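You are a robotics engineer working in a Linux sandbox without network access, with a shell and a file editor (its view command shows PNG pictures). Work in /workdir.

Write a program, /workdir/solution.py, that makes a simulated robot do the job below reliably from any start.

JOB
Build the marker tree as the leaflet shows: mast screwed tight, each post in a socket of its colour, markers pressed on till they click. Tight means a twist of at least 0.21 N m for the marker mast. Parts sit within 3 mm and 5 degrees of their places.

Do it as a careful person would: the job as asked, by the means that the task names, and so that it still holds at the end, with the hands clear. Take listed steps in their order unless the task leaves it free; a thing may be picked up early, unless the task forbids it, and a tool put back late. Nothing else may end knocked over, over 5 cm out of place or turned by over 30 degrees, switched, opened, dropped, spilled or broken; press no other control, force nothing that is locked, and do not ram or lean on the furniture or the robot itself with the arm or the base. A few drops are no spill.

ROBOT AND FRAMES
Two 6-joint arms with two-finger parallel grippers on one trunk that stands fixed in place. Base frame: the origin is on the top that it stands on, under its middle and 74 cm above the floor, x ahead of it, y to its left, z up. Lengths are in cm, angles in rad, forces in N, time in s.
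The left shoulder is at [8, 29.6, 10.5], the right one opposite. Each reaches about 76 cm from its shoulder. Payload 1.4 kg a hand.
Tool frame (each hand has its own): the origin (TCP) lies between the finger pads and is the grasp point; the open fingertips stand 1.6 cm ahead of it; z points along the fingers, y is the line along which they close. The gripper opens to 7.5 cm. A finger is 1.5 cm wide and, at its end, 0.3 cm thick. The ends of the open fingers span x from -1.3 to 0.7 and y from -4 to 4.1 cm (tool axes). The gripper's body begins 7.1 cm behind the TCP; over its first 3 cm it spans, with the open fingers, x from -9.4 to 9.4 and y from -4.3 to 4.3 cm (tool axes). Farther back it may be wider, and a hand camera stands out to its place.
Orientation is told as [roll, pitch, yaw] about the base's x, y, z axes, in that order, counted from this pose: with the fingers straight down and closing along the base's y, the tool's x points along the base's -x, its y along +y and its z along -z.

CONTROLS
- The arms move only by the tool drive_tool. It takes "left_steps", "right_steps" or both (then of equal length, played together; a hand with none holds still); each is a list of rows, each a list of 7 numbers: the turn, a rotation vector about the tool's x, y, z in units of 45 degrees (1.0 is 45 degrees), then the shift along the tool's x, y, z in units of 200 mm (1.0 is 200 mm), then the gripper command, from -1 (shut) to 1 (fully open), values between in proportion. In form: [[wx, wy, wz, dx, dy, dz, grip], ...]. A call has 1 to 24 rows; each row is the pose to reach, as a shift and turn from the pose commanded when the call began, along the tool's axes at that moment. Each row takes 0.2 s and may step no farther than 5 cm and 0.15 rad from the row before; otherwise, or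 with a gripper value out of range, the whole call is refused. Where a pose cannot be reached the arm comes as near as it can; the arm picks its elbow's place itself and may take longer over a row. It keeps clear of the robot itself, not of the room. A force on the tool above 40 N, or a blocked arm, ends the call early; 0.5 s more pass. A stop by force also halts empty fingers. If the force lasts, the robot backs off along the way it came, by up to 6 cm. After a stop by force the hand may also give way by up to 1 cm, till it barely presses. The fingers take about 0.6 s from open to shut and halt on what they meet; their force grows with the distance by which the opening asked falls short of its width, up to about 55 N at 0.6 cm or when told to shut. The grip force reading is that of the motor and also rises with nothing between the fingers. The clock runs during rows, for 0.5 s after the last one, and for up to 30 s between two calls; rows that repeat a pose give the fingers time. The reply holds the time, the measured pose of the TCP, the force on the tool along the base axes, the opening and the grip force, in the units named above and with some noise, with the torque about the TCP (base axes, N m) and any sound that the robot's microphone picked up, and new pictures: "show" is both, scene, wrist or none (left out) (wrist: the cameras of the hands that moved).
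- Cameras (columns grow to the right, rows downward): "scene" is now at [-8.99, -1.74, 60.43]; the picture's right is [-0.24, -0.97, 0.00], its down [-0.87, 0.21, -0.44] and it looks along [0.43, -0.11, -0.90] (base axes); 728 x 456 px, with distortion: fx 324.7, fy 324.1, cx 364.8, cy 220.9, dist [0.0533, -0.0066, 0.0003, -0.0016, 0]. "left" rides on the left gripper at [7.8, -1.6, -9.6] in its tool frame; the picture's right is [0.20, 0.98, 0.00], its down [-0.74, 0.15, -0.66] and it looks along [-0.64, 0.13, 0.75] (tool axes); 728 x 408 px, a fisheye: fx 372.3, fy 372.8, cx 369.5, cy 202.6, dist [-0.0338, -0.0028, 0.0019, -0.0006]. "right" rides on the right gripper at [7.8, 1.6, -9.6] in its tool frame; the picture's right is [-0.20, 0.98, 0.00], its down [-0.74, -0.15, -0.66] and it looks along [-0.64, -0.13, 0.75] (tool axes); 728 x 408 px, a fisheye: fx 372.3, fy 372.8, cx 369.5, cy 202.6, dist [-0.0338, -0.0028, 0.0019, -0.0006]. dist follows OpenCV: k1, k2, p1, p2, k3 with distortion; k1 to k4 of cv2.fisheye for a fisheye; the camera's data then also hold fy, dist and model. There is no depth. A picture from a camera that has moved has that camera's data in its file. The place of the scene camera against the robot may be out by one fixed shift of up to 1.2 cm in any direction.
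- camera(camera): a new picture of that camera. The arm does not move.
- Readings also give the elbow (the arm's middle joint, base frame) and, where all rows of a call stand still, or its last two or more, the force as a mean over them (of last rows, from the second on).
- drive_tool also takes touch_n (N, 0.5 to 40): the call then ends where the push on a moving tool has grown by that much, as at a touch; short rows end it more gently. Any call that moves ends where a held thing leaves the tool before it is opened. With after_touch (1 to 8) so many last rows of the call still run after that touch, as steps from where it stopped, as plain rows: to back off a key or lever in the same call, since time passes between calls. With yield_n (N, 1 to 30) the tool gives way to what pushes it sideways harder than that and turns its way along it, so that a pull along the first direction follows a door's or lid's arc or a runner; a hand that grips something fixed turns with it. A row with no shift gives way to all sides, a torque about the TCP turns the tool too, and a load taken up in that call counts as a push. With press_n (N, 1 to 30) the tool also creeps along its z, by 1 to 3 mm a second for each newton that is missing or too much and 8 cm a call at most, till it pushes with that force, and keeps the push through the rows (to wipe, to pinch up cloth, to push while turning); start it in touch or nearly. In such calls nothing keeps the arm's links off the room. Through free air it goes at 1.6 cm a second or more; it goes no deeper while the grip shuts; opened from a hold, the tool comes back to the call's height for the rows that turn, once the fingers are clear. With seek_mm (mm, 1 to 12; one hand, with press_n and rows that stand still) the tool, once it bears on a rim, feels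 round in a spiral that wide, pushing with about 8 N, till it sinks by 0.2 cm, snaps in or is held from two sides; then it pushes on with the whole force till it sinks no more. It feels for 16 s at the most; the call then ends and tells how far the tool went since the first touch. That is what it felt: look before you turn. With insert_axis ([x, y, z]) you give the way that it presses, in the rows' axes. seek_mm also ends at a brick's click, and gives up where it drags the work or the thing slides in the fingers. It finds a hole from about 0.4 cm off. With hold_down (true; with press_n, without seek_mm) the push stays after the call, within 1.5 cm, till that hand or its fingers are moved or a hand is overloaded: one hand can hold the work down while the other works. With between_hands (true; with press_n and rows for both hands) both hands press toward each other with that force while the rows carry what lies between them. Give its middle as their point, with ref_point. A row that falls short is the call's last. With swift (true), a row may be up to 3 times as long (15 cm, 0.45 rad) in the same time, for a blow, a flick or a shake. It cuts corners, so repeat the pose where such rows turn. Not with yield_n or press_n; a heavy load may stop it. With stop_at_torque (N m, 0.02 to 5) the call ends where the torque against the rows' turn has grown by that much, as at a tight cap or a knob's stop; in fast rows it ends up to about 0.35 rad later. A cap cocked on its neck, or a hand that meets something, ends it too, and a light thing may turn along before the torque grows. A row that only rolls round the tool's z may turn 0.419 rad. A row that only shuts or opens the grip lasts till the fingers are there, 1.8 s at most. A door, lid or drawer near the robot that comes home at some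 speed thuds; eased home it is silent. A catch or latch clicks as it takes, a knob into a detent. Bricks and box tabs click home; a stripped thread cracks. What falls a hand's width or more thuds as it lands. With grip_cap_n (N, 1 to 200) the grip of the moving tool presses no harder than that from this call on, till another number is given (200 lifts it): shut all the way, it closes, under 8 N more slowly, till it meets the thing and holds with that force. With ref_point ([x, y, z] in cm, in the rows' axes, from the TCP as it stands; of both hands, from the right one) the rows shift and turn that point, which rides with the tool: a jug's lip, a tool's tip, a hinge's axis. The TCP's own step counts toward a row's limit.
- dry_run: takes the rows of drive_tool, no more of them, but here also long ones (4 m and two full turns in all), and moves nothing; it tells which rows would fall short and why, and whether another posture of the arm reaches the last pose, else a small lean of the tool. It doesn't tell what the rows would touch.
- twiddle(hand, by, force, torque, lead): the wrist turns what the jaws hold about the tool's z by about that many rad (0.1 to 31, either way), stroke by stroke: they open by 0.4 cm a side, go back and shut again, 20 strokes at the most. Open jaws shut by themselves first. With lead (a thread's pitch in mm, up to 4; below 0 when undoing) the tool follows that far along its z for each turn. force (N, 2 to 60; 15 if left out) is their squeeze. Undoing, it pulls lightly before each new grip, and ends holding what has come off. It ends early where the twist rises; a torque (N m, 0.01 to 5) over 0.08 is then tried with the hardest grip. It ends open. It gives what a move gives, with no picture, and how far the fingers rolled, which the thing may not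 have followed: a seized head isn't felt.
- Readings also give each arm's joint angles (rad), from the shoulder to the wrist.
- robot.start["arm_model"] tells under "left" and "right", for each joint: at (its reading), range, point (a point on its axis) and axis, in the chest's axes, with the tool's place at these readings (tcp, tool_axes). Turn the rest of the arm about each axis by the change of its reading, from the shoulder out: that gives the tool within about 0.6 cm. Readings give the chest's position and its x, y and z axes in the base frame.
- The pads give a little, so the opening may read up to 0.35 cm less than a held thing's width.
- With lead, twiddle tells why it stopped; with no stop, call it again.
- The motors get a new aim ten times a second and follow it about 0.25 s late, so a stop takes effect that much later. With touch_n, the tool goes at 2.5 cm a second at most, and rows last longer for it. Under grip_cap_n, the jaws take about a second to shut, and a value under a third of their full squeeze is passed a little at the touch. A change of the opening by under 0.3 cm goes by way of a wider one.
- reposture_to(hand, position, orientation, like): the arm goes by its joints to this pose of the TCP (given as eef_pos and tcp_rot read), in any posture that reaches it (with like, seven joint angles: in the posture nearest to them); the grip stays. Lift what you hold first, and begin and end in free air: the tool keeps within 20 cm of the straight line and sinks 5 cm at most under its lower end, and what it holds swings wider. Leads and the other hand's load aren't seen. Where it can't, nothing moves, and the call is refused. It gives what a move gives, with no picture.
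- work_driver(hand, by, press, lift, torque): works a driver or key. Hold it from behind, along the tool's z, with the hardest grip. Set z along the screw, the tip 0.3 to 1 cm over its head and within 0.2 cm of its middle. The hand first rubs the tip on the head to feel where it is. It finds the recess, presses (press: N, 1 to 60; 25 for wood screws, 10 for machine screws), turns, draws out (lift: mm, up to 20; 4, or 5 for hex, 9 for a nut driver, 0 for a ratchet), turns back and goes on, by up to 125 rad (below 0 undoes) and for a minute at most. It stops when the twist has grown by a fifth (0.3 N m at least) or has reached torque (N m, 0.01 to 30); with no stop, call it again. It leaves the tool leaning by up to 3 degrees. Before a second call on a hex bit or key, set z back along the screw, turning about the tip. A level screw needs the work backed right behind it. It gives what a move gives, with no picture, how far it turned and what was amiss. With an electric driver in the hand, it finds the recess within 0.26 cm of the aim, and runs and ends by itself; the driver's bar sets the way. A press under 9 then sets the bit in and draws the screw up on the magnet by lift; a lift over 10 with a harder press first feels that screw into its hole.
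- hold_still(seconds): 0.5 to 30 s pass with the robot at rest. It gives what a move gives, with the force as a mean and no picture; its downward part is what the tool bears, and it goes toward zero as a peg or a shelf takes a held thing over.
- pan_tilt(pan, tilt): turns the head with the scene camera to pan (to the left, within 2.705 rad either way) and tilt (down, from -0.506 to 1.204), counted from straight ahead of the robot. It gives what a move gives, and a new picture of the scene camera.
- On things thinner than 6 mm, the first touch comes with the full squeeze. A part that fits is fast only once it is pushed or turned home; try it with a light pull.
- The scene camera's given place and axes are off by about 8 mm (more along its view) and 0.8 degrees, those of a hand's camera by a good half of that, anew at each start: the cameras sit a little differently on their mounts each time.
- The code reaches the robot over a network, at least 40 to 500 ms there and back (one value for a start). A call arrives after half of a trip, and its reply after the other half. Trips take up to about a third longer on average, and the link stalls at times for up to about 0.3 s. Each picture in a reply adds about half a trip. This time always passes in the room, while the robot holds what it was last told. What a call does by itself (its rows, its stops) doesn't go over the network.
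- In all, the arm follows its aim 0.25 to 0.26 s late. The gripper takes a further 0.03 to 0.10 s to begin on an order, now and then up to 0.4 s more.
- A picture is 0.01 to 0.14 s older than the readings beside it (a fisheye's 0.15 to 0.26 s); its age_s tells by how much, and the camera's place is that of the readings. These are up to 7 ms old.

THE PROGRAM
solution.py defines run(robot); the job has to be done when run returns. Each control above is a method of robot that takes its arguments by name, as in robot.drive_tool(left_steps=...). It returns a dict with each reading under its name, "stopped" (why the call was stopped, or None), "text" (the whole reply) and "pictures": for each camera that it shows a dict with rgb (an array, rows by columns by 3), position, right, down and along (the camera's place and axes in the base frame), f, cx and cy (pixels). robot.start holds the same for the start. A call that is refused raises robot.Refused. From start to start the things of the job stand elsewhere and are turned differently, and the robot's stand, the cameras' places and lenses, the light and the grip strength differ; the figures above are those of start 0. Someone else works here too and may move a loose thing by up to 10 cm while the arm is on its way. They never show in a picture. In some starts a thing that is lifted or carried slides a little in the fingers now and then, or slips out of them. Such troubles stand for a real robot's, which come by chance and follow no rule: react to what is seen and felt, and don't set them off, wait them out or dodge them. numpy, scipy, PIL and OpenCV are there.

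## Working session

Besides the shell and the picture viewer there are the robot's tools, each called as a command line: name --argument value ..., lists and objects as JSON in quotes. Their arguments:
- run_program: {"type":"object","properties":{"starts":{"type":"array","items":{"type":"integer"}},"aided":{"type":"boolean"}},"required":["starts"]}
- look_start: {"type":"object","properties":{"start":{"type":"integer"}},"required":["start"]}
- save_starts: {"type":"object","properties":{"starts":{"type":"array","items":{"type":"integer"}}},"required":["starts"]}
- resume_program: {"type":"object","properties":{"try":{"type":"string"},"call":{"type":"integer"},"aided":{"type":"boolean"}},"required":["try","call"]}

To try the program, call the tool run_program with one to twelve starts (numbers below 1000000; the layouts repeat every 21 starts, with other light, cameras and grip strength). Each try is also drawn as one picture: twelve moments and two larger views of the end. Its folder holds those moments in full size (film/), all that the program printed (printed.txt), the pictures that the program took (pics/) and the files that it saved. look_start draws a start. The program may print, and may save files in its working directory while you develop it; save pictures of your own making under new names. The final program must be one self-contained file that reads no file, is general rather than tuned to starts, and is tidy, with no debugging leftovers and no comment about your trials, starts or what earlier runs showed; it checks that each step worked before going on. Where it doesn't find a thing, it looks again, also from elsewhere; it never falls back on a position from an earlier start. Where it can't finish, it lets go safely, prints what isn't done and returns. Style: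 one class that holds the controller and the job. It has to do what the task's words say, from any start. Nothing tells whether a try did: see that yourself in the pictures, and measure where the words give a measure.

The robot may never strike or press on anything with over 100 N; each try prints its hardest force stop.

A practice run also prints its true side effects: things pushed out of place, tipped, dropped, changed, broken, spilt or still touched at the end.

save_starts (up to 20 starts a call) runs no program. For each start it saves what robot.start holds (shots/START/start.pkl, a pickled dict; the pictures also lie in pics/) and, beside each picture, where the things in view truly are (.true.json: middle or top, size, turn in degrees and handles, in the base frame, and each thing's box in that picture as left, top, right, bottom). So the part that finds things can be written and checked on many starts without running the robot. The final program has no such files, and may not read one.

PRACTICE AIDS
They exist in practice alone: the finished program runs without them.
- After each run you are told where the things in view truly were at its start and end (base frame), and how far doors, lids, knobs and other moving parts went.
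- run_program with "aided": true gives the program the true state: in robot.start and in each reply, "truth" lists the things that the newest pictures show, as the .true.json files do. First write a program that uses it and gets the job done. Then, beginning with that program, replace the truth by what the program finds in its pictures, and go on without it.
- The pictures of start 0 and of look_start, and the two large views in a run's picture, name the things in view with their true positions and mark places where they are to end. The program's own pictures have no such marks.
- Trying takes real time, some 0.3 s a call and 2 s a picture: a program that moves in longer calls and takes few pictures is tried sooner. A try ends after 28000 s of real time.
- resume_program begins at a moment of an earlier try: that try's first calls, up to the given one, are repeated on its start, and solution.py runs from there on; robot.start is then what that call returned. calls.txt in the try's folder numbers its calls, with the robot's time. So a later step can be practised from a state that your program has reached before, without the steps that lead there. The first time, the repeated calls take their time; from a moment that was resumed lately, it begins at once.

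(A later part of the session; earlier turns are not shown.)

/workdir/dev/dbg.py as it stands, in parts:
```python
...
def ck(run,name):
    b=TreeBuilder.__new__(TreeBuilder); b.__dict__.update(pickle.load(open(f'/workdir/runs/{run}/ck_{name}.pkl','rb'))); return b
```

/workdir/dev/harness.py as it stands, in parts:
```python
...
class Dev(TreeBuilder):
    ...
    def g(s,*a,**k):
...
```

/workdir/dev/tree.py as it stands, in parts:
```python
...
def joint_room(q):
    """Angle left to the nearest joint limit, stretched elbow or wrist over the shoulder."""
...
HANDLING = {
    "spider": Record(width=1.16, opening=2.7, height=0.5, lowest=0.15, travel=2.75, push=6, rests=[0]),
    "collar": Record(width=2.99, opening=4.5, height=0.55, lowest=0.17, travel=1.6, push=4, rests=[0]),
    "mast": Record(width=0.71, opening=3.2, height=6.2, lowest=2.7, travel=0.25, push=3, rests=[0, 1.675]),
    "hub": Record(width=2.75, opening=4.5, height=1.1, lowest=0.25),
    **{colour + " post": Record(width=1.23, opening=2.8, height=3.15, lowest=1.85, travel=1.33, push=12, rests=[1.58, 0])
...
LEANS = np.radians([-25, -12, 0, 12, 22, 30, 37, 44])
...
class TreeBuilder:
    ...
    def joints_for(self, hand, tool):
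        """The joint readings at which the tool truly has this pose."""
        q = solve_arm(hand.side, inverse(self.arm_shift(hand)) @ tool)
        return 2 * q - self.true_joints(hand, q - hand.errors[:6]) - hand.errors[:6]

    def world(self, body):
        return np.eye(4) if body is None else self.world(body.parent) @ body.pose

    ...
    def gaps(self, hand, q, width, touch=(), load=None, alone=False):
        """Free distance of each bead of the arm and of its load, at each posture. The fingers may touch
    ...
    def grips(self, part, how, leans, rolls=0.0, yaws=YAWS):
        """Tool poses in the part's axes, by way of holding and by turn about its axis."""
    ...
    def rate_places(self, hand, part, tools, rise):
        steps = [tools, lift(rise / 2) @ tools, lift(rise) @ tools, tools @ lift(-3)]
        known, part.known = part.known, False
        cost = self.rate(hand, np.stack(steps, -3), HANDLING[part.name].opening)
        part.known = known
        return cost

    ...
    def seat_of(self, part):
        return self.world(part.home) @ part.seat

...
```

run_program --starts '[2,5,11,12,13,14,15,17,18,19,30,28]' --aided true

```text
start 2: the program ran to its end; ended at 1435 s after 546 calls; force stops 0; side effects: none; picture: runs/027_start2/film.png
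truly, at the start (base frame, cm): marker spider middle [22.9, -6.6, 1.0], turned -77.0 degrees; clamp collar middle [-5.3, -8.9, 0.5], turned -109.0 degrees; red post middle [42.2, -29.5, 3.5], turned -45.0 degrees; yellow post middle [49.2, -36.5, 4.5], turned -45.0 degrees; red post middle [52.6, -39.9, 3.5], turned -45.0 degrees; blue post middle [45.7, -33.0, 5.6], turned -45.0 degrees; marker mast middle [-12.3, -2.9, 5.4], turned -129.0 degrees; small marker middle [28.1, -28.0, 1.0], turned -70.0 degrees; small marker middle [29.4, -35.2, 1.0], turned 130.0 degrees; small marker middle [39.1, -14.7, 1.0], turned 138.0 degrees; small marker middle [49.8, -28.8, 1.0], turned -87.0 degrees; small marker middle [69.2, -30.8, 1.0], turned 34.0 degrees; small marker middle [34.0, -39.1, 1.0], turned -139.0 degrees; large marker middle [15.6, 9.1, 1.5], turned -167.0 degrees; leaflet middle [52.1, 5.5, 13.3], turned -52.0 degrees
truly, at the end (base frame, cm): marker spider middle [32.0, -22.3, 3.3], turned -45.0 degrees; clamp collar middle [31.3, -21.8, 4.0], turned 173.0 degrees; red post middle [37.2, -27.7, 5.7], turned -38.0 degrees; blue post middle [23.5, -23.5, 7.8], turned -40.0 degrees; yellow post middle [33.6, -14.3, 6.7], turned 0.0 degrees; red post middle [26.4, -17.3, 5.7], turned 5.0 degrees; blue post middle [37.1, -20.0, 7.8], turned 45.0 degrees; yellow post middle [30.0, -27.3, 6.7], turned -87.0 degrees; marker mast middle [31.3, -21.7, 9.8], turned -123.0 degrees; small marker middle [37.2, -27.7, 8.7], turned -77.0 degrees; small marker middle [33.6, -14.3, 10.7], turned 173.0 degrees; small marker middle [26.4, -17.3, 8.7], turned -167.0 degrees; small marker middle [37.1, -20.0, 12.9], turned -106.0 degrees; small marker middle [23.5,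 -23.5, 12.9], turned 19.0 degrees; small marker middle [30.0, -27.3, 10.7], turned -125.0 degrees; large marker middle [31.3, -21.7, 16.0], turned 131.0 degrees
layout 2 red post
survey 184s 
[252] travel: DEV DROP of red post at [ 41.85 -29.31  10.06]
The marker tree is built.
end 1435s calls 546 pics 145 hitches 1

start 5: the program ran to its end; ended at 1365 s after 500 calls; force stops 0; side effects: none; picture: runs/027_start5/film.png
truly, at the start (base frame, cm): marker spider middle [18.2, -9.5, 1.0], turned 170.0 degrees; clamp collar middle [22.7, 19.0, 0.5], turned -30.0 degrees; red post middle [29.0, -30.7, 3.5], turned -90.0 degrees; blue post middle [29.0, -50.3, 5.6], turned -90.0 degrees; yellow post middle [29.0, -40.5, 4.5], turned -90.0 degrees; red post middle [29.0, -45.4, 3.5], turned -90.0 degrees; blue post middle [29.0, -35.6, 5.6], turned -90.0 degrees; yellow post middle [29.0, -55.2, 4.5], turned -90.0 degrees; marker mast middle [43.2, 15.7, 5.4], turned 120.0 degrees; small marker middle [5.7, -49.8, 1.0], turned 156.0 degrees; small marker middle [5.3, -45.6, 1.0], turned -79.0 degrees; small marker middle [13.5, -29.1, 1.0], turned 30.0 degrees; small marker middle [14.8, -46.1, 1.0], turned -119.0 degrees; small marker middle [34.9, -65.7, 1.0], turned 175.0 degrees; large marker middle [39.2, -10.8, 1.5], turned -107.0 degrees; leaflet middle [59.6, -16.8, 13.3], turned -101.0 degrees
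truly, at the end (base frame, cm): marker spider middle [26.8, -18.4, 3.3], turned -90.0 degrees; clamp collar middle [26.7, -17.5, 4.0], turned -91.0 degrees; red post middle [26.8, -26.0, 5.7], turned -125.0 degrees; blue post middle [20.0, -13.3, 7.7], turned -10.0 degrees; yellow post middle [33.7, -13.9, 6.7], turned -20.0 degrees; red post middle [26.4, -11.0, 5.6], turned -35.0 degrees; blue post middle [32.1, -20.4, 7.8], turned -10.0 degrees; yellow post middle [21.9, -20.6, 6.7], turned -70.0 degrees; marker mast middle [26.8, -17.5, 9.8], turned 21.0 degrees; small marker middle [32.1, -20.4, 12.9], turned -75.0 degrees; small marker middle [21.9, -20.6, 10.7], turned 78.0 degrees; small marker middle [26.8, -26.0, 8.7], turned -88.0 degrees; small marker middle [33.7, -13.9, 10.7], turned 5.0 degrees; small marker middle [20.0, -13.3, 12.9], turned -79.0 degrees; small marker middle [26.4, -11.0, 8.7], turned -64.0 degrees; large marker middle [26.8, -17.5, 16.0], turned -72.0 degrees
layout 5 small marker
survey 100s 
[334] travel: DEV DROP of small marker at [ 23.59 -26.84   9.25]
The marker tree is built.
end 1365s calls 500 pics 130 hitches 1

start 11: the program ran to its end; ended at 1138 s after 498 calls; force stops 0; side effects: none; picture: runs/027_start11/film.png
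truly, at the start (base frame, cm): marker spider middle [22.7, -18.7, 1.0], turned 78.0 degrees; clamp collar middle [24.1, 5.5, 0.5], turned -86.0 degrees; red post middle [42.2, -29.5, 3.5], turned -45.0 degrees; blue post middle [56.1, -43.4, 5.6], turned -45.0 degrees; yellow post middle [49.2, -36.5, 4.5], turned -45.0 degrees; red post middle [52.6, -39.9, 3.5], turned -45.0 degrees; blue post middle [45.7, -33.0, 5.6], turned -45.0 degrees; yellow post middle [59.6, -46.8, 4.5], turned -45.0 degrees; marker mast middle [4.3, 13.6, 5.4], turned 64.0 degrees; small marker middle [40.4, -21.8, 1.0], turned 66.0 degrees; small marker middle [34.6, -52.1, 1.0], turned 127.0 degrees; small marker middle [69.6, -33.8, 1.0], turned 6.0 degrees; small marker middle [68.2, -43.7, 1.0], turned 54.0 degrees; small marker middle [33.5, -6.4, 1.0], turned -8.0 degrees; small marker middle [46.8, -19.2, 1.0], turned 1.0 degrees; large marker middle [3.6, -13.4, 1.5], turned -27.0 degrees
truly, at the end (base frame, cm): marker spider middle [32.0, -22.3, 3.3], turned -45.0 degrees; clamp collar middle [31.3, -21.7, 4.0], turned -131.0 degrees; red post middle [37.2, -27.7, 5.7], turned -70.0 degrees; blue post middle [23.5, -23.5, 7.8], turned -45.0 degrees; yellow post middle [33.6, -14.3, 6.6], turned -1.0 degrees; red post middle [26.4, -17.3, 5.6], turned 5.0 degrees; blue post middle [37.0, -20.0, 7.8], turned 50.0 degrees; yellow post middle [30.0, -27.3, 6.7], turned -81.0 degrees; marker mast middle [31.3, -21.7, 9.8], turned 74.0 degrees; small marker middle [37.2, -27.7, 8.7], turned 127.0 degrees; small marker middle [30.0, -27.3, 10.7], turned 166.0 degrees; small marker middle [37.0, -20.0, 12.9], turned 20.0 degrees; small marker middle [23.5, -23.5, 12.9], turned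 58.0 degrees; small marker middle [26.4, -17.3, 8.7], turned -16.0 degrees; small marker middle [33.6, -14.3, 10.7], turned 56.0 degrees; large marker middle [31.3, -21.7, 16.0], turned -84.0 degrees
layout 11 mast
survey 70s 
[96] travel: DEV DROP of mast at [21.71  1.74 11.1 ]
The marker tree is built.
end 1138s calls 498 pics 137 hitches 1

start 12: the program ran to its end; ended at 1978 s after 783 calls; force stops 0; side effects: none; picture: runs/027_start12/film.png
truly, at the start (base frame, cm): marker spider middle [34.3, 30.1, 1.0], turned -90.0 degrees; clamp collar middle [40.7, 43.7, 0.5], turned 57.0 degrees; red post middle [29.0, -0.7, 3.5], turned -90.0 degrees; blue post middle [29.0, -20.3, 5.6], turned -90.0 degrees; yellow post middle [29.0, -10.5, 4.5], turned -90.0 degrees; red post middle [29.0, -15.4, 3.5], turned -90.0 degrees; blue post middle [29.0, -5.6, 5.6], turned -90.0 degrees; yellow post middle [29.0, -25.2, 4.5], turned -90.0 degrees; marker mast middle [26.2, 50.5, 5.4], turned 61.0 degrees; small marker middle [39.2, -14.0, 1.0], turned 66.0 degrees; small marker middle [36.6, -19.6, 1.0], turned -50.0 degrees; small marker middle [12.6, 11.3, 1.0], turned 56.0 degrees; small marker middle [11.6, 0.2, 1.0], turned 11.0 degrees; small marker middle [15.3, -23.4, 1.0], turned -63.0 degrees; small marker middle [34.4, 13.5, 1.0], turned -126.0 degrees; large marker middle [10.9, 49.8, 1.5], turned 18.0 degrees
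truly, at the end (base frame, cm): marker spider middle [26.8, 11.6, 3.3], turned -90.0 degrees; clamp collar middle [26.7, 12.5, 4.0], turned 7.0 degrees; red post middle [26.8, 4.1, 5.7], turned -114.0 degrees; blue post middle [29.0, -20.3, 5.6], turned -90.0 degrees; yellow post middle [33.7, 16.2, 6.7], turned -45.0 degrees; red post middle [26.4, 19.1, 5.7], turned -30.0 degrees; blue post middle [15.2, -18.8, 0.6], turned -164.0 degrees; yellow post middle [21.9, 9.5, 6.7], turned 15.0 degrees; marker mast middle [26.8, 12.5, 9.8], turned -51.0 degrees; small marker middle [39.2, -14.0, 1.0], turned 66.0 degrees; small marker middle [36.6, -19.6, 1.0], turned -50.0 degrees; small marker middle [12.6, 11.3, 1.0], turned 56.0 degrees; small marker middle [11.6, 0.2, 1.0], turned 11.0 degrees; small marker middle [15.2, -23.5, 1.0], turned -63.0 degrees; large marker middle [10.9, 49.8, 1.5], turned 18.0 degrees
layout 12 blue post
survey 128s 
[322] travel: DEV DROP of blue post at [30.66 -1.61 10.88]
[393] insert: the blue post doesn't go onto its seat
[423] insert: the blue post doesn't go onto its seat
[456] insert: the blue post doesn't go onto its seat
[486] insert: the blue post doesn't go onto its seat
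[523] insert: the blue post doesn't go onto its seat
[553] insert: the blue post doesn't go onto its seat
[592] insert: the blue post doesn't go onto its seat
[598] let_go: the left arm stopped short: out of reach
[661] insert: the blue post doesn't go onto its seat
[700] insert: the blue post doesn't go onto its seat
[731] insert: the blue post doesn't go onto its seat
[772] insert: the blue post doesn't go onto its seat
Stopped: the blue post doesn't go onto its seat. Not done: blue post, blue post, small marker, small marker, small marker, small marker, small marker, small marker, large marker
end 1978s calls 783 pics 214 hitches 13

start 13: the program ran to its end; ended at 1239 s after 535 calls; force stops 0; side effects: none; picture: runs/027_start13/film.png
truly, at the start (base frame, cm): marker spider middle [24.1, -8.3, 1.0], turned -58.0 degrees; clamp collar middle [9.0, -14.5, 0.5], turned -50.0 degrees; red post middle [42.2, -29.5, 3.5], turned -45.0 degrees; blue post middle [56.1, -43.4, 5.6], turned -45.0 degrees; yellow post middle [49.2, -36.5, 4.5], turned -45.0 degrees; red post middle [52.6, -39.9, 3.5], turned -45.0 degrees; blue post middle [45.7, -33.0, 5.6], turned -45.0 degrees; yellow post middle [59.6, -46.8, 4.5], turned -45.0 degrees; marker mast middle [15.2, 12.6, 5.4], turned 81.0 degrees; small marker middle [43.7, -18.1, 1.0], turned -52.0 degrees; small marker middle [57.9, -35.1, 1.0], turned -104.0 degrees; small marker middle [70.8, -40.1, 1.0], turned -37.0 degrees; small marker middle [41.7, -13.6, 1.0], turned 59.0 degrees; small marker middle [18.1, -20.8, 1.0], turned 150.0 degrees; small marker middle [60.5, -57.4, 1.0], turned 49.0 degrees; large marker middle [24.8, -32.1, 1.5], turned -43.0 degrees
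truly, at the end (base frame, cm): marker spider middle [32.0, -22.3, 3.3], turned -45.0 degrees; clamp collar middle [31.3, -21.7, 4.0], turned -80.0 degrees; red post middle [37.2, -27.7, 5.7], turned 5.0 degrees; blue post middle [23.5, -23.5, 7.8], turned 33.0 degrees; yellow post middle [33.6, -14.3, 6.7], turned 94.0 degrees; red post middle [26.4, -17.3, 5.7], turned 5.0 degrees; blue post middle [37.0, -20.0, 7.8], turned -105.0 degrees; yellow post middle [30.0, -27.4, 6.7], turned -31.0 degrees; marker mast middle [31.3, -21.7, 9.8], turned 99.0 degrees; small marker middle [37.2, -27.7, 8.7], turned -12.0 degrees; small marker middle [30.0, -27.4, 10.7], turned -93.0 degrees; small marker middle [37.0, -20.0, 12.9], turned -20.0 degrees; small marker middle [26.4, -17.3, 8.7], turned 102.0 degrees; small marker middle [33.6, -14.3, 10.7], turned 69.0 degrees; small marker middle [23.5, -23.5, 12.9], turned 62.0 degrees; large marker middle [31.3, -21.7, 16.0], turned 16.0 degrees
layout 13 yellow post
survey 70s 
[241] travel: DEV DROP of yellow post at [ 40.05 -16.45  11.58]
[286] insert: the right arm stopped short: out of reach
[369] insert: the blue post doesn't go onto its seat
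The marker tree is built.
end 1239s calls 535 pics 138 hitches 3

start 14: the program ran to its end; ended at 1304 s after 512 calls; force stops 0; side effects: none; picture: runs/027_start14/film.png
truly, at the start (base frame, cm): marker spider middle [19.4, -7.7, 1.0], turned -39.0 degrees; clamp collar middle [14.8, -31.9, 0.5], turned -120.0 degrees; red post middle [42.2, -29.5, 3.5], turned -45.0 degrees; blue post middle [56.1, -43.4, 5.6], turned -45.0 degrees; yellow post middle [49.2, -36.5, 4.5], turned -45.0 degrees; red post middle [52.6, -39.9, 3.5], turned -45.0 degrees; blue post middle [45.7, -33.0, 5.6], turned -45.0 degrees; yellow post middle [59.6, -46.8, 4.5], turned -45.0 degrees; marker mast middle [36.4, -13.1, 5.4], turned 28.0 degrees; small marker middle [54.9, -28.8, 1.0], turned 115.0 degrees; small marker middle [40.1, -54.9, 1.0], turned 35.0 degrees; small marker middle [62.1, -42.4, 1.0], turned 146.0 degrees; small marker middle [56.5, -34.3, 1.0], turned 85.0 degrees; small marker middle [37.9, -27.9, 1.0], turned 109.0 degrees; small marker middle [66.0, -37.5, 1.0], turned 52.0 degrees; large marker middle [1.5, -11.7, 1.5], turned 177.0 degrees
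truly, at the end (base frame, cm): marker spider middle [32.0, -22.3, 3.3], turned -45.0 degrees; clamp collar middle [31.3, -21.8, 4.0], turned -175.0 degrees; red post middle [37.3, -27.6, 5.6], turned -69.0 degrees; blue post middle [23.5, -23.5, 7.8], turned -43.0 degrees; yellow post middle [33.6, -14.3, 6.6], turned 0.0 degrees; red post middle [26.4, -17.3, 5.6], turned 6.0 degrees; blue post middle [37.0, -20.0, 7.7], turned 45.0 degrees; yellow post middle [30.0, -27.4, 6.7], turned -84.0 degrees; marker mast middle [31.3, -21.7, 9.8], turned -51.0 degrees; small marker middle [26.4, -17.3, 8.7], turned 133.0 degrees; small marker middle [30.0, -27.4, 10.7], turned 72.0 degrees; small marker middle [37.0, -20.0, 12.9], turned 171.0 degrees; small marker middle [33.6, -14.3, 10.7], turned 115.0 degrees; small marker middle [37.3, -27.6, 8.7], turned 144.0 degrees; small marker middle [23.5, -23.5, 12.9], turned 50.0 degrees; large marker middle [31.3, -21.7, 16.0], turned 117.0 degrees
layout 14 collar
survey 77s 
[98] travel: DEV DROP of collar at [ 27.83 -23.3    8.  ]
The marker tree is built.
end 1304s calls 512 pics 135 hitches 1

start 15: the program ran to its end; ended at 2712 s after 1142 calls; force stops 0; side effects: none; picture: runs/027_start15/film.png
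truly, at the start (base frame, cm): marker spider middle [31.3, 39.3, 1.0], turned 108.0 degrees; clamp collar middle [49.5, 24.3, 0.5], turned 25.0 degrees; red post middle [20.0, 7.2, 3.5], turned -135.0 degrees; blue post middle [6.1, -6.6, 5.6], turned -135.0 degrees; yellow post middle [13.0, 0.3, 4.5], turned -135.0 degrees; red post middle [9.6, -3.1, 3.5], turned -135.0 degrees; blue post middle [16.5, 3.8, 5.6], turned -135.0 degrees; yellow post middle [2.7, -10.1, 4.5], turned -135.0 degrees; marker mast middle [58.8, 52.2, 5.4], turned 142.0 degrees; small marker middle [20.6, 18.0, 1.0], turned 25.0 degrees; small marker middle [23.1, 24.8, 1.0], turned 152.0 degrees; small marker middle [15.2, 17.2, 1.0], turned 93.0 degrees; small marker middle [18.0, 27.5, 1.0], turned 39.0 degrees; small marker middle [28.6, 9.6, 1.0], turned -159.0 degrees; large marker middle [60.6, 32.2, 1.5], turned 43.0 degrees; leaflet middle [54.4, -1.9, 13.3], turned -150.0 degrees
truly, at the end (base frame, cm): marker spider middle [27.6, 2.7, 1.0], turned 105.0 degrees; clamp collar middle [49.5, 24.3, 0.5], turned 25.0 degrees; red post middle [20.0, 7.2, 3.5], turned -135.0 degrees; blue post middle [6.1, -6.6, 5.6], turned -135.0 degrees; yellow post middle [13.0, 0.3, 4.5], turned -135.0 degrees; red post middle [9.6, -3.1, 3.5], turned -135.0 degrees; blue post middle [16.5, 3.8, 5.6], turned -135.0 degrees; yellow post middle [2.7, -10.1, 4.5], turned -135.0 degrees; marker mast middle [58.8, 52.2, 5.4], turned 142.0 degrees; small marker middle [20.6, 18.0, 1.0], turned 25.0 degrees; small marker middle [-10.6, -9.5, 1.0], turned 165.0 degrees; small marker middle [23.1, 24.8, 1.0], turned 152.0 degrees; small marker middle [15.2, 17.2, 1.0], turned 93.0 degrees;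 small marker middle [18.0, 27.5, 1.0], turned 39.0 degrees; small marker middle [28.6, 9.6, 1.0], turned -159.0 degrees; large marker middle [60.6, 32.2, 1.5], turned 43.0 degrees
layout 15 small marker
survey 85s 
[33] grasp: the spider isn't where it was
[158] mount: the spider can't be brought to its seat
[283] mount: the spider can't be brought to its seat
[409] mount: the spider can't be brought to its seat
[444] grasp: the spider isn't where it was
[576] mount: the spider can't be brought to its seat
[599] grasp: the spider isn't where it was
[606] grasp: the spider isn't between the fingers
[610] grasp: the spider isn't where it was
[759] mount: the spider can't be brought to its seat
[887] mount: the spider can't be brought to its seat
[1013] mount: the spider can't be brought to its seat
Stopped: dev time cap. Not done: spider, collar, mast, red post, red post, yellow post, yellow post, blue post, blue post, small marker, small marker, small marker, small marker, small marker, small marker, large marker
end 2712s calls 1142 pics 297 hitches 12

start 17: the program ran to its end; ended at 1307 s after 564 calls; force stops 0; side effects: none; picture: runs/027_start17/film.png
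truly, at the start (base frame, cm): marker spider middle [13.5, -14.2, 1.0], turned 153.0 degrees; clamp collar middle [26.2, 8.6, 0.5], turned 45.0 degrees; red post middle [42.2, -29.5, 3.5], turned -45.0 degrees; blue post middle [56.1, -43.4, 5.6], turned -45.0 degrees; yellow post middle [49.2, -36.5, 4.5], turned -45.0 degrees; red post middle [52.6, -39.9, 3.5], turned -45.0 degrees; blue post middle [45.7, -33.0, 5.6], turned -45.0 degrees; yellow post middle [59.6, -46.8, 4.5], turned -45.0 degrees; marker mast middle [40.9, -6.1, 5.4], turned -135.0 degrees; small marker middle [44.9, -37.6, 1.6], turned -122.0 degrees; small marker middle [39.3, -21.4, 1.0], turned 75.0 degrees; small marker middle [39.3, -42.6, 1.0], turned 135.0 degrees; small marker middle [19.3, -40.0, 1.0], turned -115.0 degrees; small marker middle [43.3, -46.5, 1.0], turned -78.0 degrees; small marker middle [22.5, -27.9, 1.0], turned 114.0 degrees; large marker middle [15.9, 3.1, 1.5], turned 153.0 degrees
truly, at the end (base frame, cm): marker spider middle [32.0, -22.3, 3.3], turned -45.0 degrees; clamp collar middle [31.3, -21.7, 4.0], turned -61.0 degrees; red post middle [37.2, -27.7, 5.7], turned -65.0 degrees; blue post middle [23.5, -23.4, 7.8], turned -36.0 degrees; yellow post middle [33.6, -14.3, 6.7], turned 5.0 degrees; red post middle [26.4, -17.2, 5.7], turned 10.0 degrees; blue post middle [37.0, -20.0, 7.8], turned 44.0 degrees; yellow post middle [29.9, -27.3, 6.7], turned -81.0 degrees; marker mast middle [31.3, -21.7, 9.8], turned 82.0 degrees; small marker middle [33.6, -14.3, 10.7], turned -73.0 degrees; small marker middle [37.2, -27.7, 8.7], turned 40.0 degrees; small marker middle [37.0, -20.0, 12.9], turned 161.0 degrees; small marker middle [29.9, -27.3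, 10.7], turned -34.0 degrees; small marker middle [23.5, -23.4, 12.9], turned -66.0 degrees; small marker middle [26.4, -17.2, 8.7], turned -149.0 degrees; large marker middle [31.3, -21.7, 16.0], turned 113.0 degrees
layout 17 None
survey 70s 
[61] grasp: the collar isn't where it was
The marker tree is built.
end 1307s calls 564 pics 145 hitches 1

start 18: the program ran to its end; ended at 1329 s after 574 calls; force stops 0; side effects: none; picture: runs/027_start18/film.png
truly, at the start (base frame, cm): marker spider middle [16.8, -8.2, 1.0], turned 70.0 degrees; clamp collar middle [34.7, 3.6, 0.5], turned 56.0 degrees; red post middle [29.0, -30.7, 3.5], turned -90.0 degrees; blue post middle [29.0, -50.3, 5.6], turned -90.0 degrees; yellow post middle [29.0, -40.5, 4.5], turned -90.0 degrees; red post middle [29.0, -45.4, 3.5], turned -90.0 degrees; blue post middle [29.0, -35.6, 5.6], turned -90.0 degrees; yellow post middle [29.0, -55.2, 4.5], turned -90.0 degrees; marker mast middle [2.8, 11.4, 5.4], turned -73.0 degrees; small marker middle [34.0, -19.4, 1.0], turned -120.0 degrees; small marker middle [37.6, -61.2, 1.0], turned -32.0 degrees; small marker middle [38.5, -12.4, 1.0], turned 54.0 degrees; small marker middle [17.1, -21.7, 1.0], turned 60.0 degrees; small marker middle [11.5, -24.0, 1.0], turned 118.0 degrees; small marker middle [24.7, -49.0, 1.6], turned -30.0 degrees; large marker middle [18.9, 24.1, 1.5], turned 47.0 degrees
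truly, at the end (base frame, cm): marker spider middle [26.8, -18.4, 3.3], turned -91.0 degrees; clamp collar middle [26.7, -17.5, 4.0], turned 32.0 degrees; red post middle [26.7, -25.9, 5.6], turned -80.0 degrees; blue post middle [20.0, -13.2, 7.7], turned -15.0 degrees; yellow post middle [33.7, -13.9, 6.6], turned -22.0 degrees; red post middle [26.5, -10.9, 5.6], turned -41.0 degrees; blue post middle [32.0, -20.4, 7.7], turned -12.0 degrees; yellow post middle [21.8, -20.5, 6.6], turned -70.0 degrees; marker mast middle [26.8, -17.5, 9.8], turned -84.0 degrees; small marker middle [26.7, -25.9, 8.7], turned -122.0 degrees; small marker middle [20.0, -13.2, 12.9], turned 59.0 degrees; small marker middle [33.7, -13.9, 10.7], turned 100.0 degrees; small marker middle [26.5, -10.9, 8.7], turned 45.0 degrees; small marker middle [21.8, -20.5, 10.7], turned 78.0 degrees; small marker middle [32.0, -20.4, 12.9], turned 3.0 degrees; large marker middle [26.8, -17.5, 16.0], turned -81.0 degrees
layout 18 large marker
survey 80s 
[508] travel: DEV DROP of large marker at [29.64  4.48 14.3 ]
[535] line_up: the large marker can't be made out in the fingers
[538] insert: the large marker can't be made out in the fingers
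[540] insert: the large marker can't be made out in the fingers
The marker tree is built.
end 1329s calls 574 pics 144 hitches 4

start 19: the program ran to its end; ended at 345 s after 137 calls; force stops 0; side effects: none; picture: runs/027_start19/film.png
truly, at the start (base frame, cm): marker spider middle [31.9, -9.4, 1.0], turned 99.0 degrees; clamp collar middle [16.0, 0.0, 0.5], turned 93.0 degrees; red post middle [24.0, -35.7, 3.5], turned -90.0 degrees; blue post middle [24.0, -55.3, 5.6], turned -90.0 degrees; yellow post middle [24.0, -45.5, 4.5], turned -90.0 degrees; red post middle [24.0, -50.4, 3.5], turned -90.0 degrees; blue post middle [24.0, -40.6, 5.6], turned -90.0 degrees; yellow post middle [24.0, -60.2, 4.5], turned -90.0 degrees; marker mast middle [7.4, -11.5, 5.4], turned -178.0 degrees; small marker middle [32.0, -48.9, 1.0], turned -6.0 degrees; small marker middle [23.6, -29.2, 1.0], turned -124.0 degrees; small marker middle [20.4, -60.2, 1.6], turned -145.0 degrees; small marker middle [33.8, -32.1, 1.0], turned 90.0 degrees; small marker middle [20.3, -41.7, 1.6], turned 144.0 degrees; small marker middle [12.1, -54.6, 1.0], turned -35.0 degrees; large marker middle [18.1, 18.1, 1.5], turned -161.0 degrees
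truly, at the end (base frame, cm): marker spider middle [21.9, -23.4, 3.4], turned -89.0 degrees; clamp collar middle [21.9, -22.5, 4.1], turned 22.0 degrees; red post middle [24.0, -35.7, 3.5], turned -90.0 degrees; blue post middle [24.0, -55.3, 5.6], turned -90.0 degrees; yellow post middle [24.0, -45.5, 4.5], turned -90.0 degrees; red post middle [24.0, -50.4, 3.5], turned -90.0 degrees; blue post middle [24.0, -40.6, 5.6], turned -90.0 degrees; yellow post middle [24.0, -60.2, 4.5], turned -90.0 degrees; marker mast middle [16.3, -18.8, 4.0], turned -45.0 degrees; small marker middle [32.0, -48.9, 1.0], turned -6.0 degrees; small marker middle [2.2, -61.9, 1.0], turned -137.0 degrees; small marker middle [20.4, -60.2, 1.6], turned -145.0 degrees; small marker middle [33.8, -32.1, 1.0], turned 90.0 degrees; small marker middle [20.3, -41.7, 1.6], turned 144.0 degrees; small marker middle [12.1, -54.6, 1.0], turned -35.0 degrees; large marker middle [18.1, 18.1, 1.5], turned -161.0 degrees
layout 19 mast
survey 77s 
[33] grasp: the small marker isn't where it was
[112] travel: DEV DROP of mast at [ 20.11 -18.89  12.55]
[121] mount: no way to grasp the mast
[124] mount: no way to grasp the mast
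[125] mount: no way to grasp the mast
[126] mount: no way to grasp the mast
[127] mount: no way to grasp the mast
[128] mount: no way to grasp the mast
[129] mount: no way to grasp the mast
[130] mount: no way to grasp the mast
[131] mount: no way to grasp the mast
[132] mount: no way to grasp the mast
[133] mount: no way to grasp the mast
[134] mount: no way to grasp the mast
Stopped: no way to grasp the mast. Not done: mast, red post, red post, yellow post, yellow post, blue post, blue post, small marker, small marker, small marker, small marker, small marker, small marker, large marker
end 345s calls 137 pics 51 hitches 14

start 30: the program ran to its end; ended at 901 s after 322 calls; force stops 0; side effects: none; picture: runs/027_start30/film.png
truly, at the start (base frame, cm): marker spider middle [27.2, 2.8, 1.0], turned -1.0 degrees; clamp collar middle [16.3, 27.1, 0.5], turned 122.0 degrees; red post middle [29.0, -30.7, 3.5], turned -90.0 degrees; blue post middle [29.0, -50.3, 5.6], turned -90.0 degrees; yellow post middle [29.0, -40.5, 4.5], turned -90.0 degrees; red post middle [29.0, -45.4, 3.5], turned -90.0 degrees; blue post middle [29.0, -35.6, 5.6], turned -90.0 degrees; yellow post middle [29.0, -55.2, 4.5], turned -90.0 degrees; marker mast middle [5.2, 6.8, 5.4], turned 171.0 degrees; small marker middle [34.8, -22.0, 1.0], turned -68.0 degrees; small marker middle [39.6, -38.3, 1.0], turned 64.0 degrees; small marker middle [16.5, -54.3, 0.9], turned 88.0 degrees; small marker middle [39.6, -47.8, 1.0], turned 105.0 degrees; small marker middle [8.3, -12.5, 1.0], turned -2.0 degrees; small marker middle [36.3, -30.3, 1.0], turned -113.0 degrees; large marker middle [28.8, 19.7, 1.5], turned -50.0 degrees
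truly, at the end (base frame, cm): marker spider middle [26.8, -18.4, 3.3], turned -90.0 degrees; clamp collar middle [26.8, -17.4, 4.0], turned -91.0 degrees; red post middle [26.7, -25.9, 5.7], turned -120.0 degrees; blue post middle [29.0, -50.3, 5.6], turned -90.0 degrees; yellow post middle [33.7, -13.9, 6.6], turned -21.0 degrees; red post middle [26.4, -10.9, 5.6], turned -40.0 degrees; blue post middle [25.1, -28.5, 0.9], turned -60.0 degrees; yellow post middle [21.8, -20.6, 6.7], turned -70.0 degrees; marker mast middle [26.8, -17.5, 9.8], turned 136.0 degrees; small marker middle [34.8, -22.0, 1.0], turned -68.0 degrees; small marker middle [39.6, -38.3, 1.0], turned 64.0 degrees; small marker middle [16.5, -54.3, 0.9], turned 88.0 degrees; small marker middle [39.6, -47.8, 1.0], turned 105.0 degrees; small marker middle [8.3, -12.5, 1.0], turned -2.0 degrees; small marker middle [36.3, -30.3, 1.0], turned -113.0 degrees; large marker middle [28.8, 19.7, 1.5], turned -50.0 degrees
layout 9 blue post
survey 83s 
[298] travel: DEV DROP of blue post at [ 31.26 -25.84  11.38]
[307] mount: no way to grasp the blue post
[308] mount: no way to grasp the blue post
[309] mount: no way to grasp the blue post
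[310] mount: no way to grasp the blue post
[311] mount: no way to grasp the blue post
[312] mount: no way to grasp the blue post
[313] mount: no way to grasp the blue post
[314] mount: no way to grasp the blue post
[315] mount: no way to grasp the blue post
[316] mount: no way to grasp the blue post
[317] mount: no way to grasp the blue post
[318] mount: no way to grasp the blue post
Stopped: no way to grasp the blue post. Not done: blue post, blue post, small marker, small marker, small marker, small marker, small marker, small marker, large marker
end 901s calls 322 pics 93 hitches 13

start 28: the program ran to its end; ended at 1537 s after 621 calls; force stops 0; side effects: none; picture: runs/027_start28/film.png
truly, at the start (base frame, cm): marker spider middle [27.6, 14.6, 1.0], turned 20.0 degrees; clamp collar middle [46.8, 34.6, 0.5], turned 137.0 degrees; red post middle [29.0, -20.7, 3.5], turned -90.0 degrees; blue post middle [29.0, -40.3, 5.6], turned -90.0 degrees; yellow post middle [29.0, -30.5, 4.5], turned -90.0 degrees; red post middle [29.0, -35.4, 3.5], turned -90.0 degrees; blue post middle [29.0, -25.6, 5.6], turned -90.0 degrees; yellow post middle [29.0, -45.2, 4.5], turned -90.0 degrees; marker mast middle [9.7, 3.8, 5.4], turned -112.0 degrees; small marker middle [20.7, -12.0, 1.0], turned 134.0 degrees; small marker middle [11.5, -44.9, 1.0], turned 146.0 degrees; small marker middle [39.1, -8.9, 1.0], turned 146.0 degrees; small marker middle [33.1, -52.4, 1.0], turned -140.0 degrees; small marker middle [15.9, -15.4, 1.0], turned 27.0 degrees; small marker middle [21.5, -27.9, 1.6], turned 120.0 degrees; large marker middle [26.7, 33.8, 1.5], turned -61.0 degrees
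truly, at the end (base frame, cm): marker spider middle [26.8, -8.4, 3.3], turned -90.0 degrees; clamp collar middle [26.8, -7.5, 4.0], turned 71.0 degrees; red post middle [26.8, -15.9, 5.7], turned -120.0 degrees; blue post middle [20.0, -3.3, 7.8], turned -1.0 degrees; yellow post middle [33.7, -3.8, 6.7], turned -10.0 degrees; red post middle [26.5, -0.9, 5.7], turned -35.0 degrees; blue post middle [32.1, -10.3, 7.8], turned -35.0 degrees; yellow post middle [21.9, -10.5, 6.7], turned 78.0 degrees; marker mast middle [26.8, -7.5, 9.8], turned 83.0 degrees; small marker middle [26.8, -15.9, 8.7], turned 163.0 degrees; small marker middle [32.1, -10.3, 12.9], turned -79.0 degrees; small marker middle [26.5, -0.9, 8.7], turned 148.0 degrees; small marker middle [20.0, -3.3, 12.9], turned -49.0 degrees; small marker middle [33.7, -3.8, 10.7], turned 52.0 degrees; small marker middle [21.9, -10.5, 10.7], turned 107.0 degrees; large marker middle [26.8, -7.5, 16.0], turned -160.0 degrees
layout 7 yellow post
survey 97s 
[54] grasp: the spider isn't where it was
[180] screw: a move was refused: row 1 steps farther than a row can; nothing moved
[327] travel: DEV DROP of yellow post at [ 35.45 -11.82  10.98]
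The marker tree is built.
end 1537s calls 620 pics 155 hitches 3
```

```bash
cd /workdir/dev; grep -v "slide\|pic \|held \|travel" ../runs/027_start15/trace.txt | sed -n 18,90p | cut -c1-170
```

```text
[29 85s] clear_away coll
[29 85s] clear_away mast
[29 85s] clear_away rp21
[29 85s] clear_away rp24
[29 85s] clear_away yp23
[29 85s] clear_away yp26
[29 85s] clear_away bp22
[29 85s] clear_away bp25
[29 85s] clear_away sm31
[29 85s] clear_away sm32
[29 85s] clear_away sm28
[29 85s] clear_away sm27
[29 85s] clear_away sm29
[29 85s] clear_away sm30
[29 85s] clear_away lm20
[29 85s] mount spid
[29 85s]   plan spid relay  1.1 left z [ 0.14  0.16 -0.98] x [-0.64 -0.74 -0.21] cpu 0.0
[29 85s]   plan spid direct  inf  cpu 0.0
[29 85s]   plan spid relay thorough 1.1 left z [ 0.1   0.12 -0.99] x [-0.64 -0.75 -0.16] cpu 0.2
[29 85s]   plan spid direct thorough inf  cpu 0.2
[29 85s]   pick spid .
[29 85s]     grasp left spid . [ 1.7  -2.74  1.77]
[33 95s]       found spid [30.57 43.8  -0.  ] 0.96 tilt 0
[33 95s]       RAISE the spider isn't where it was
[33 95s] recover
[33 95s] mount spid
[33 95s]   plan spid relay  1.3 left z [ 0.21 -0.04 -0.98] x [-0.96  0.18 -0.21] cpu 0.0
[33 95s]   plan spid direct  inf  cpu 0.0
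[33 95s]   plan spid relay thorough 1.3 left z [ 0.24 -0.04 -0.97] x [-0.95  0.18 -0.24] cpu 0.2
[33 95s]   plan spid direct thorough inf  cpu 0.2
[33 95s]   pick spid .
[33 95s]     grasp left spid . [1.78 3.38 1.76]
[43 120s]   put_down left
[43 120s]     plan spid direct  inf  cpu 0.1
[43 120s]     plan spid direct  inf  cpu 0.1
[43 120s]     plan spid direct  inf  cpu 0.1
[43 120s]     plan spid direct  inf  cpu 0.0
[43 120s]     plan spid direct  inf  cpu 0.0
[43 120s]     plan spid direct  inf  cpu 0.0
[43 120s]     plan spid direct  inf  cpu 0.1
[43 120s]     plan spid direct  inf  cpu 0.0
[43 120s]     plan spid direct  inf  cpu 0.1
[43 120s]     plan spid direct  inf  cpu 0.0
[43 120s]     plan spid direct  inf  cpu 0.1
[46 133s]     let_go left
[49 136s]   plan spid relay  1.0 left z [ 0.18 -0.1  -0.98] x [-0.86  0.46 -0.21] cpu 0.0
[49 136s]   plan spid direct  inf  cpu 0.0
[49 136s]   plan spid relay thorough 1.0 left z [ 0.12 -0.07 -0.99] x [-0.88  0.46 -0.14] cpu 0.2
[49 136s]   plan spid direct thorough inf  cpu 0.2
[49 136s]   pick spid .
[49 136s]     grasp left spid . [1.76 3.33 1.77]
[58 154s]   put_down left
[58 154s]     plan spid direct  inf  cpu 0.1
[58 154s]     plan spid direct  inf  cpu 0.1
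[58 154s]     plan spid direct  inf  cpu 0.1
[58 154s]     plan spid direct  inf  cpu 0.0
[58 154s]     plan spid direct  inf  cpu 0.1
[58 154s]     plan spid direct  inf  cpu 0.0
[58 154s]     plan spid direct  inf  cpu 0.1
[58 154s]     plan spid direct  inf  cpu 0.0
[58 154s]     plan spid direct  inf  cpu 0.1
[58 154s]     plan spid direct  inf  cpu 0.1
[58 154s]     plan spid direct  inf  cpu 0.0
[58 154s]     plan spid direct  inf  cpu 0.1
[61 166s]     let_go left
[64 169s]   plan spid relay  1.0 left z [ 0.18 -0.1  -0.98] x [-0.86  0.46 -0.21] cpu 0.1
[64 169s]   plan spid direct  inf  cpu 0.1
[64 169s]   plan spid relay thorough 1.0 left z [ 0.13 -0.07 -0.99] x [-0.87  0.46 -0.14] cpu 0.2
[64 169s]   plan spid direct thorough inf  cpu 0.2
[64 169s]   pick spid .
[64 169s]     grasp left spid . [1.76 3.34 1.77]
[74 191s]   put_down left
[74 191s]     plan spid direct  inf  cpu 0.1
```

View /workdir/runs/027_start15/film.png

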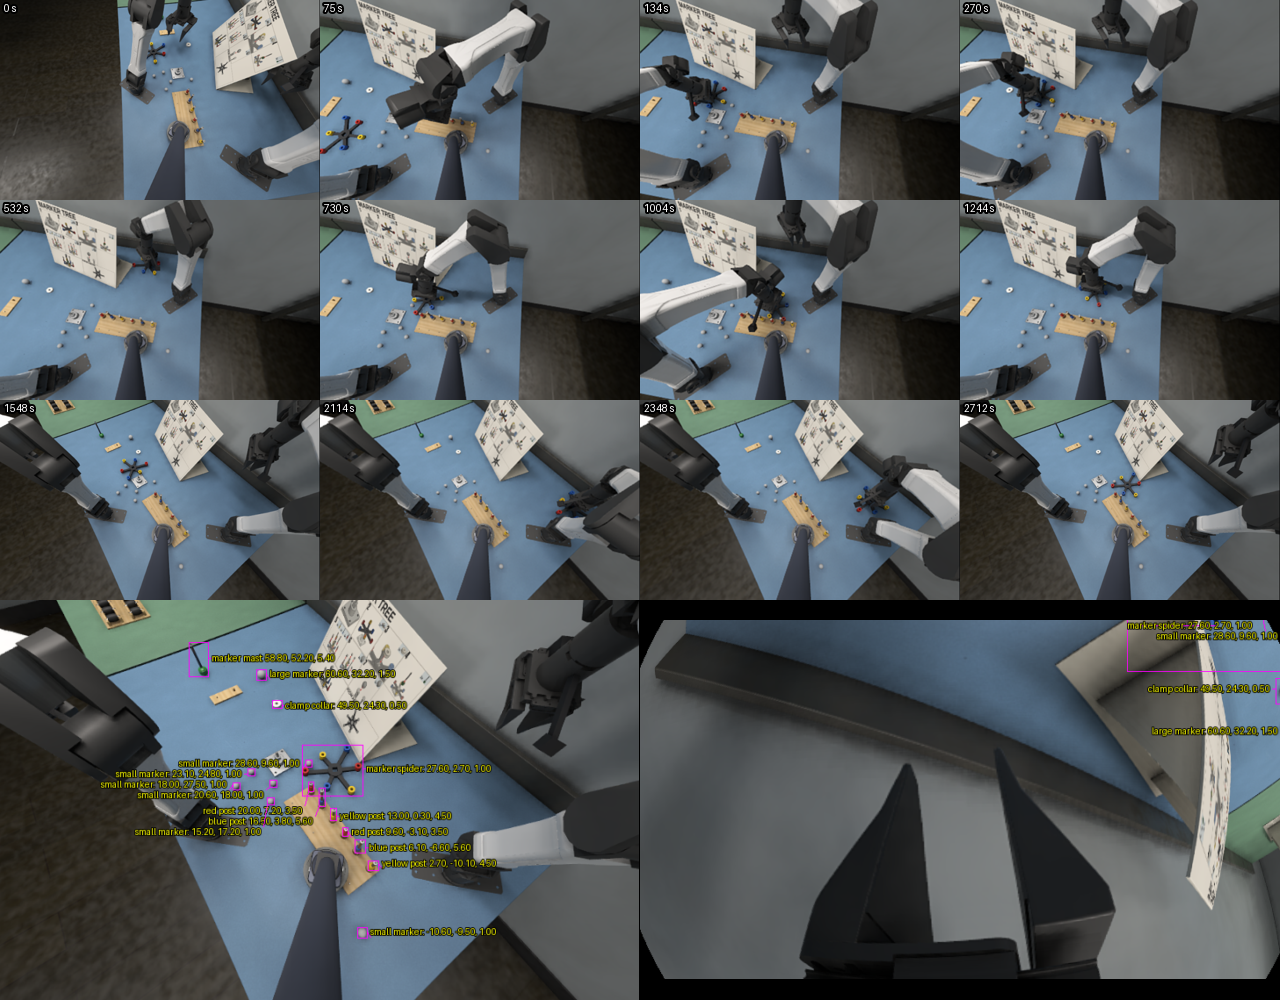

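```bash
cd /workdir/dev; cat > t27.py <<'E'
from dbg import *
b=ck('027_start15','survey'); b.robot=None
p=b.spider; how=HANDLING['spider']; print('base',b.world(b.base)[:3,3],'wall',b.wall,'floor',b.floor)
G=b.grips(p,how,LEANS); tools=b.seat_of(p)@G
for h in b.hands:
    c=b.rate_places(h,p,tools,how.travel+1.8); print(h.name,np.isfinite(c).sum(),c.min())
    q=b.joints_for(h,tools[:,0]); ok=joint_room(q)>.03; print('reach',ok.sum())
    if ok.any():
        p.known=False; g=b.gaps(h,q[ok],how.opening,alone=True); p.known=True; print(g.min(1).max(),g.argmin(1)[:20])
E
OMP_NUM_THREADS=1 python t27.py; sed -n 1,18p ../runs/027_start15/trace.txt | cut -c1-200; grep -n "survey\|search" ../runs/027_start15/trace.txt | head
```

```text
base [  5.839 -23.664  -0.   ] wall namespace(normal=array([ 0.706, -0.708,  0.   ]), offset=np.float64(55.556543012136665)) floor 0
left 0 inf
reach 16
-1.43546397116066 [ 16  16  37  16  16  16  37  93  37  33  49  93  75 113  49  87]
right 0 inf
reach 24
-2.166747960620246 [ 48  18  83 117 122  79  48  27  48  46  84  23 122  84 122  48  46  84 122  46]
[0 0s] pic 2 right fing:83
[0 0s] pic 3 left fing:93
[4 7s] survey
[5 9s]   pic 4 scene foot:89 foot:96
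[5 9s]   found rack [11.33 -1.35  0.  ] 0.96 tilt 0
[5 9s]   found base [  5.8  -23.57  -0.  ] 0.62 tilt 0
[5 9s]   found spid [31.5  38.28 -0.  ] 0.97 tilt 0
[5 9s]   found leaf [54.28 -1.82 -0.  ] 0.55 tilt 0
[5 9s]   found coll [49.51 24.23 -0.  ] 1.00 tilt 0
[5 9s]   found lm20 [60.52 32.17 -0.  ] 1.00 tilt 0
[5 9s]   found sm27 [20.64 17.91 -0.  ] 1.00 tilt 0
[5 9s]   found sm28 [15.15 17.15 -0.  ] 1.00 tilt 0
[5 9s]   found sm29 [23.07 24.77 -0.  ] 1.00 tilt 0
[5 9s]   found sm30 [17.95 27.44 -0.  ] 1.00 tilt 0
[5 9s]   found sm31 [-10.59  -9.56   0.  ] 1.00 tilt 0
[5 9s]   found sm32 [28.51  9.59 -0.  ] 1.00 tilt 0
[6 15s]   pic 5 scene base:52 rack:97 foot:89 foot:95 spid:96 coll:99 rp21:96 bp22:99 yp23:98 rp24:95 bp25:93 yp26:97 lm20:92 sm27:99 sm28:99 sm29:99 sm30:99 sm32:99
[6 15s]   found bloc [50.59 41.67 -0.  ] 0.99 tilt 0
3:[4 7s] survey
39:[29 85s]   search ()
40:[29 85s] CHECKPOINT survey call 29
1319:[599 1428s]   search (spid)
1349:[610 1462s]   search (spid)
```

```bash
cd /workdir/dev; grep "pic " ../runs/027_start15/trace.txt | head -16 | cut -c1-140; echo; for s in 2 5 11 12 13 14 17 18 19 28 30; do echo $s $(awk '/CHECKPOINT survey/{exit} {print}' ../runs/027_start$s/trace.txt | grep -o "found base.*\|base:[0-9]*" | sed 's/found base \[.*\] /F/; s/ tilt 0//; s/base://'); done
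```

```text
[0 0s] pic 2 right fing:83
[0 0s] pic 3 left fing:93
[5 9s]   pic 4 scene foot:89 foot:96
[6 15s]   pic 5 scene base:52 rack:97 foot:89 foot:95 spid:96 coll:99 rp21:96 bp22:99 yp23:98 rp24:95 bp25:93 yp26:97 lm20:92 sm27:99 sm28:9
[7 19s]   pic 6 scene base:68 rack:99 foot:96 foot:90 spid:98 coll:99 rp21:92 bp22:95 yp23:94 rp24:99 bp25:92 yp26:85 lm20:94 sm27:99 sm28:9
[10 26s]   pic 7 left fing:95 base:25 rack:96 foot:86 foot:87 spid:99 coll:99 rp21:95 bp22:99 yp23:94 rp24:93 bp25:92 sm27:92 sm28:92 sm29:9
[12 32s]   pic 8 left fing:93 rack:80 spid:97 mast:85 coll:97 bp22:78 lm20:99 sm27:61 sm28:62 sm29:92 sm30:99
[15 40s]   pic 9 left fing:93 foot:51 spid:98 mast:96 coll:99 lm20:99
[17 47s]   pic 10 left fing:93 base:4 rack:76 foot:99 foot:32 spid:97 mast:83 coll:97 rp21:68 bp22:83 yp23:72 rp24:64 bp25:74 yp26:61 lm20:9
[21 62s]   pic 11 right fing:94 base:51 rack:99 foot:81 spid:98 mast:95 rp21:95 bp22:94 yp23:95 rp24:94 bp25:97 yp26:99 sm27:92 sm28:92 sm29
[24 71s]   pic 12 right fing:56 rack:99 foot:87 spid:98 mast:83 coll:99 rp21:96 bp22:97 yp23:95 rp24:99 bp25:99 lm20:86 sm27:99 sm28:99 sm29
[26 75s]   pic 13 right fing:80 rack:81 foot:91 spid:97 mast:86 coll:90 rp21:86 bp22:90 yp23:90 rp24:88 bp25:99 yp26:91 lm20:99 sm27:92 sm28
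[29 85s]   pic 14 right fing:93 base:33 rack:97 foot:94 foot:84 spid:98 mast:85 rp21:99 bp22:99 yp23:97 rp24:97 bp25:94 yp26:99 sm27:99 sm28
[33 95s]       pic 15 left fing:91 spid:4 mast:99 coll:99 lm20:88
[35 101s]       pic 16 left fing:92 spid:95 coll:99 sm29:99
[38 107s]       pic 17 left fing:90 spid:88 coll:99

2 F0.83 80 78 73 60 59 73 66 60 73 77 79 80 78 79 52
5 F0.95 99 96 78 72 79 83 83 88 79 64
11 F0.89 82 93 82 80 74 69 70 88 77 74
12 F1.00 98 99 76 92 82 55 73 77 70 96 98 99
13 F0.98 96 99 78 68 67 75 85 69 61 95
14 F0.99 75 99 75 90 96 76 81 73 90 88
17 F1.00 98 99 78 60 82 57 74 73 76 87
18 F0.97 99 99 63 76 86 94 19 88 76 77
19 F1.00 99 99 76 81 73 70 82 60 67 82
28 F1.00 99 98 89 95 81 83 80 88 94 74 98 76
30 F1.00 98 99 74 88 68 55 77 89 73 40
```

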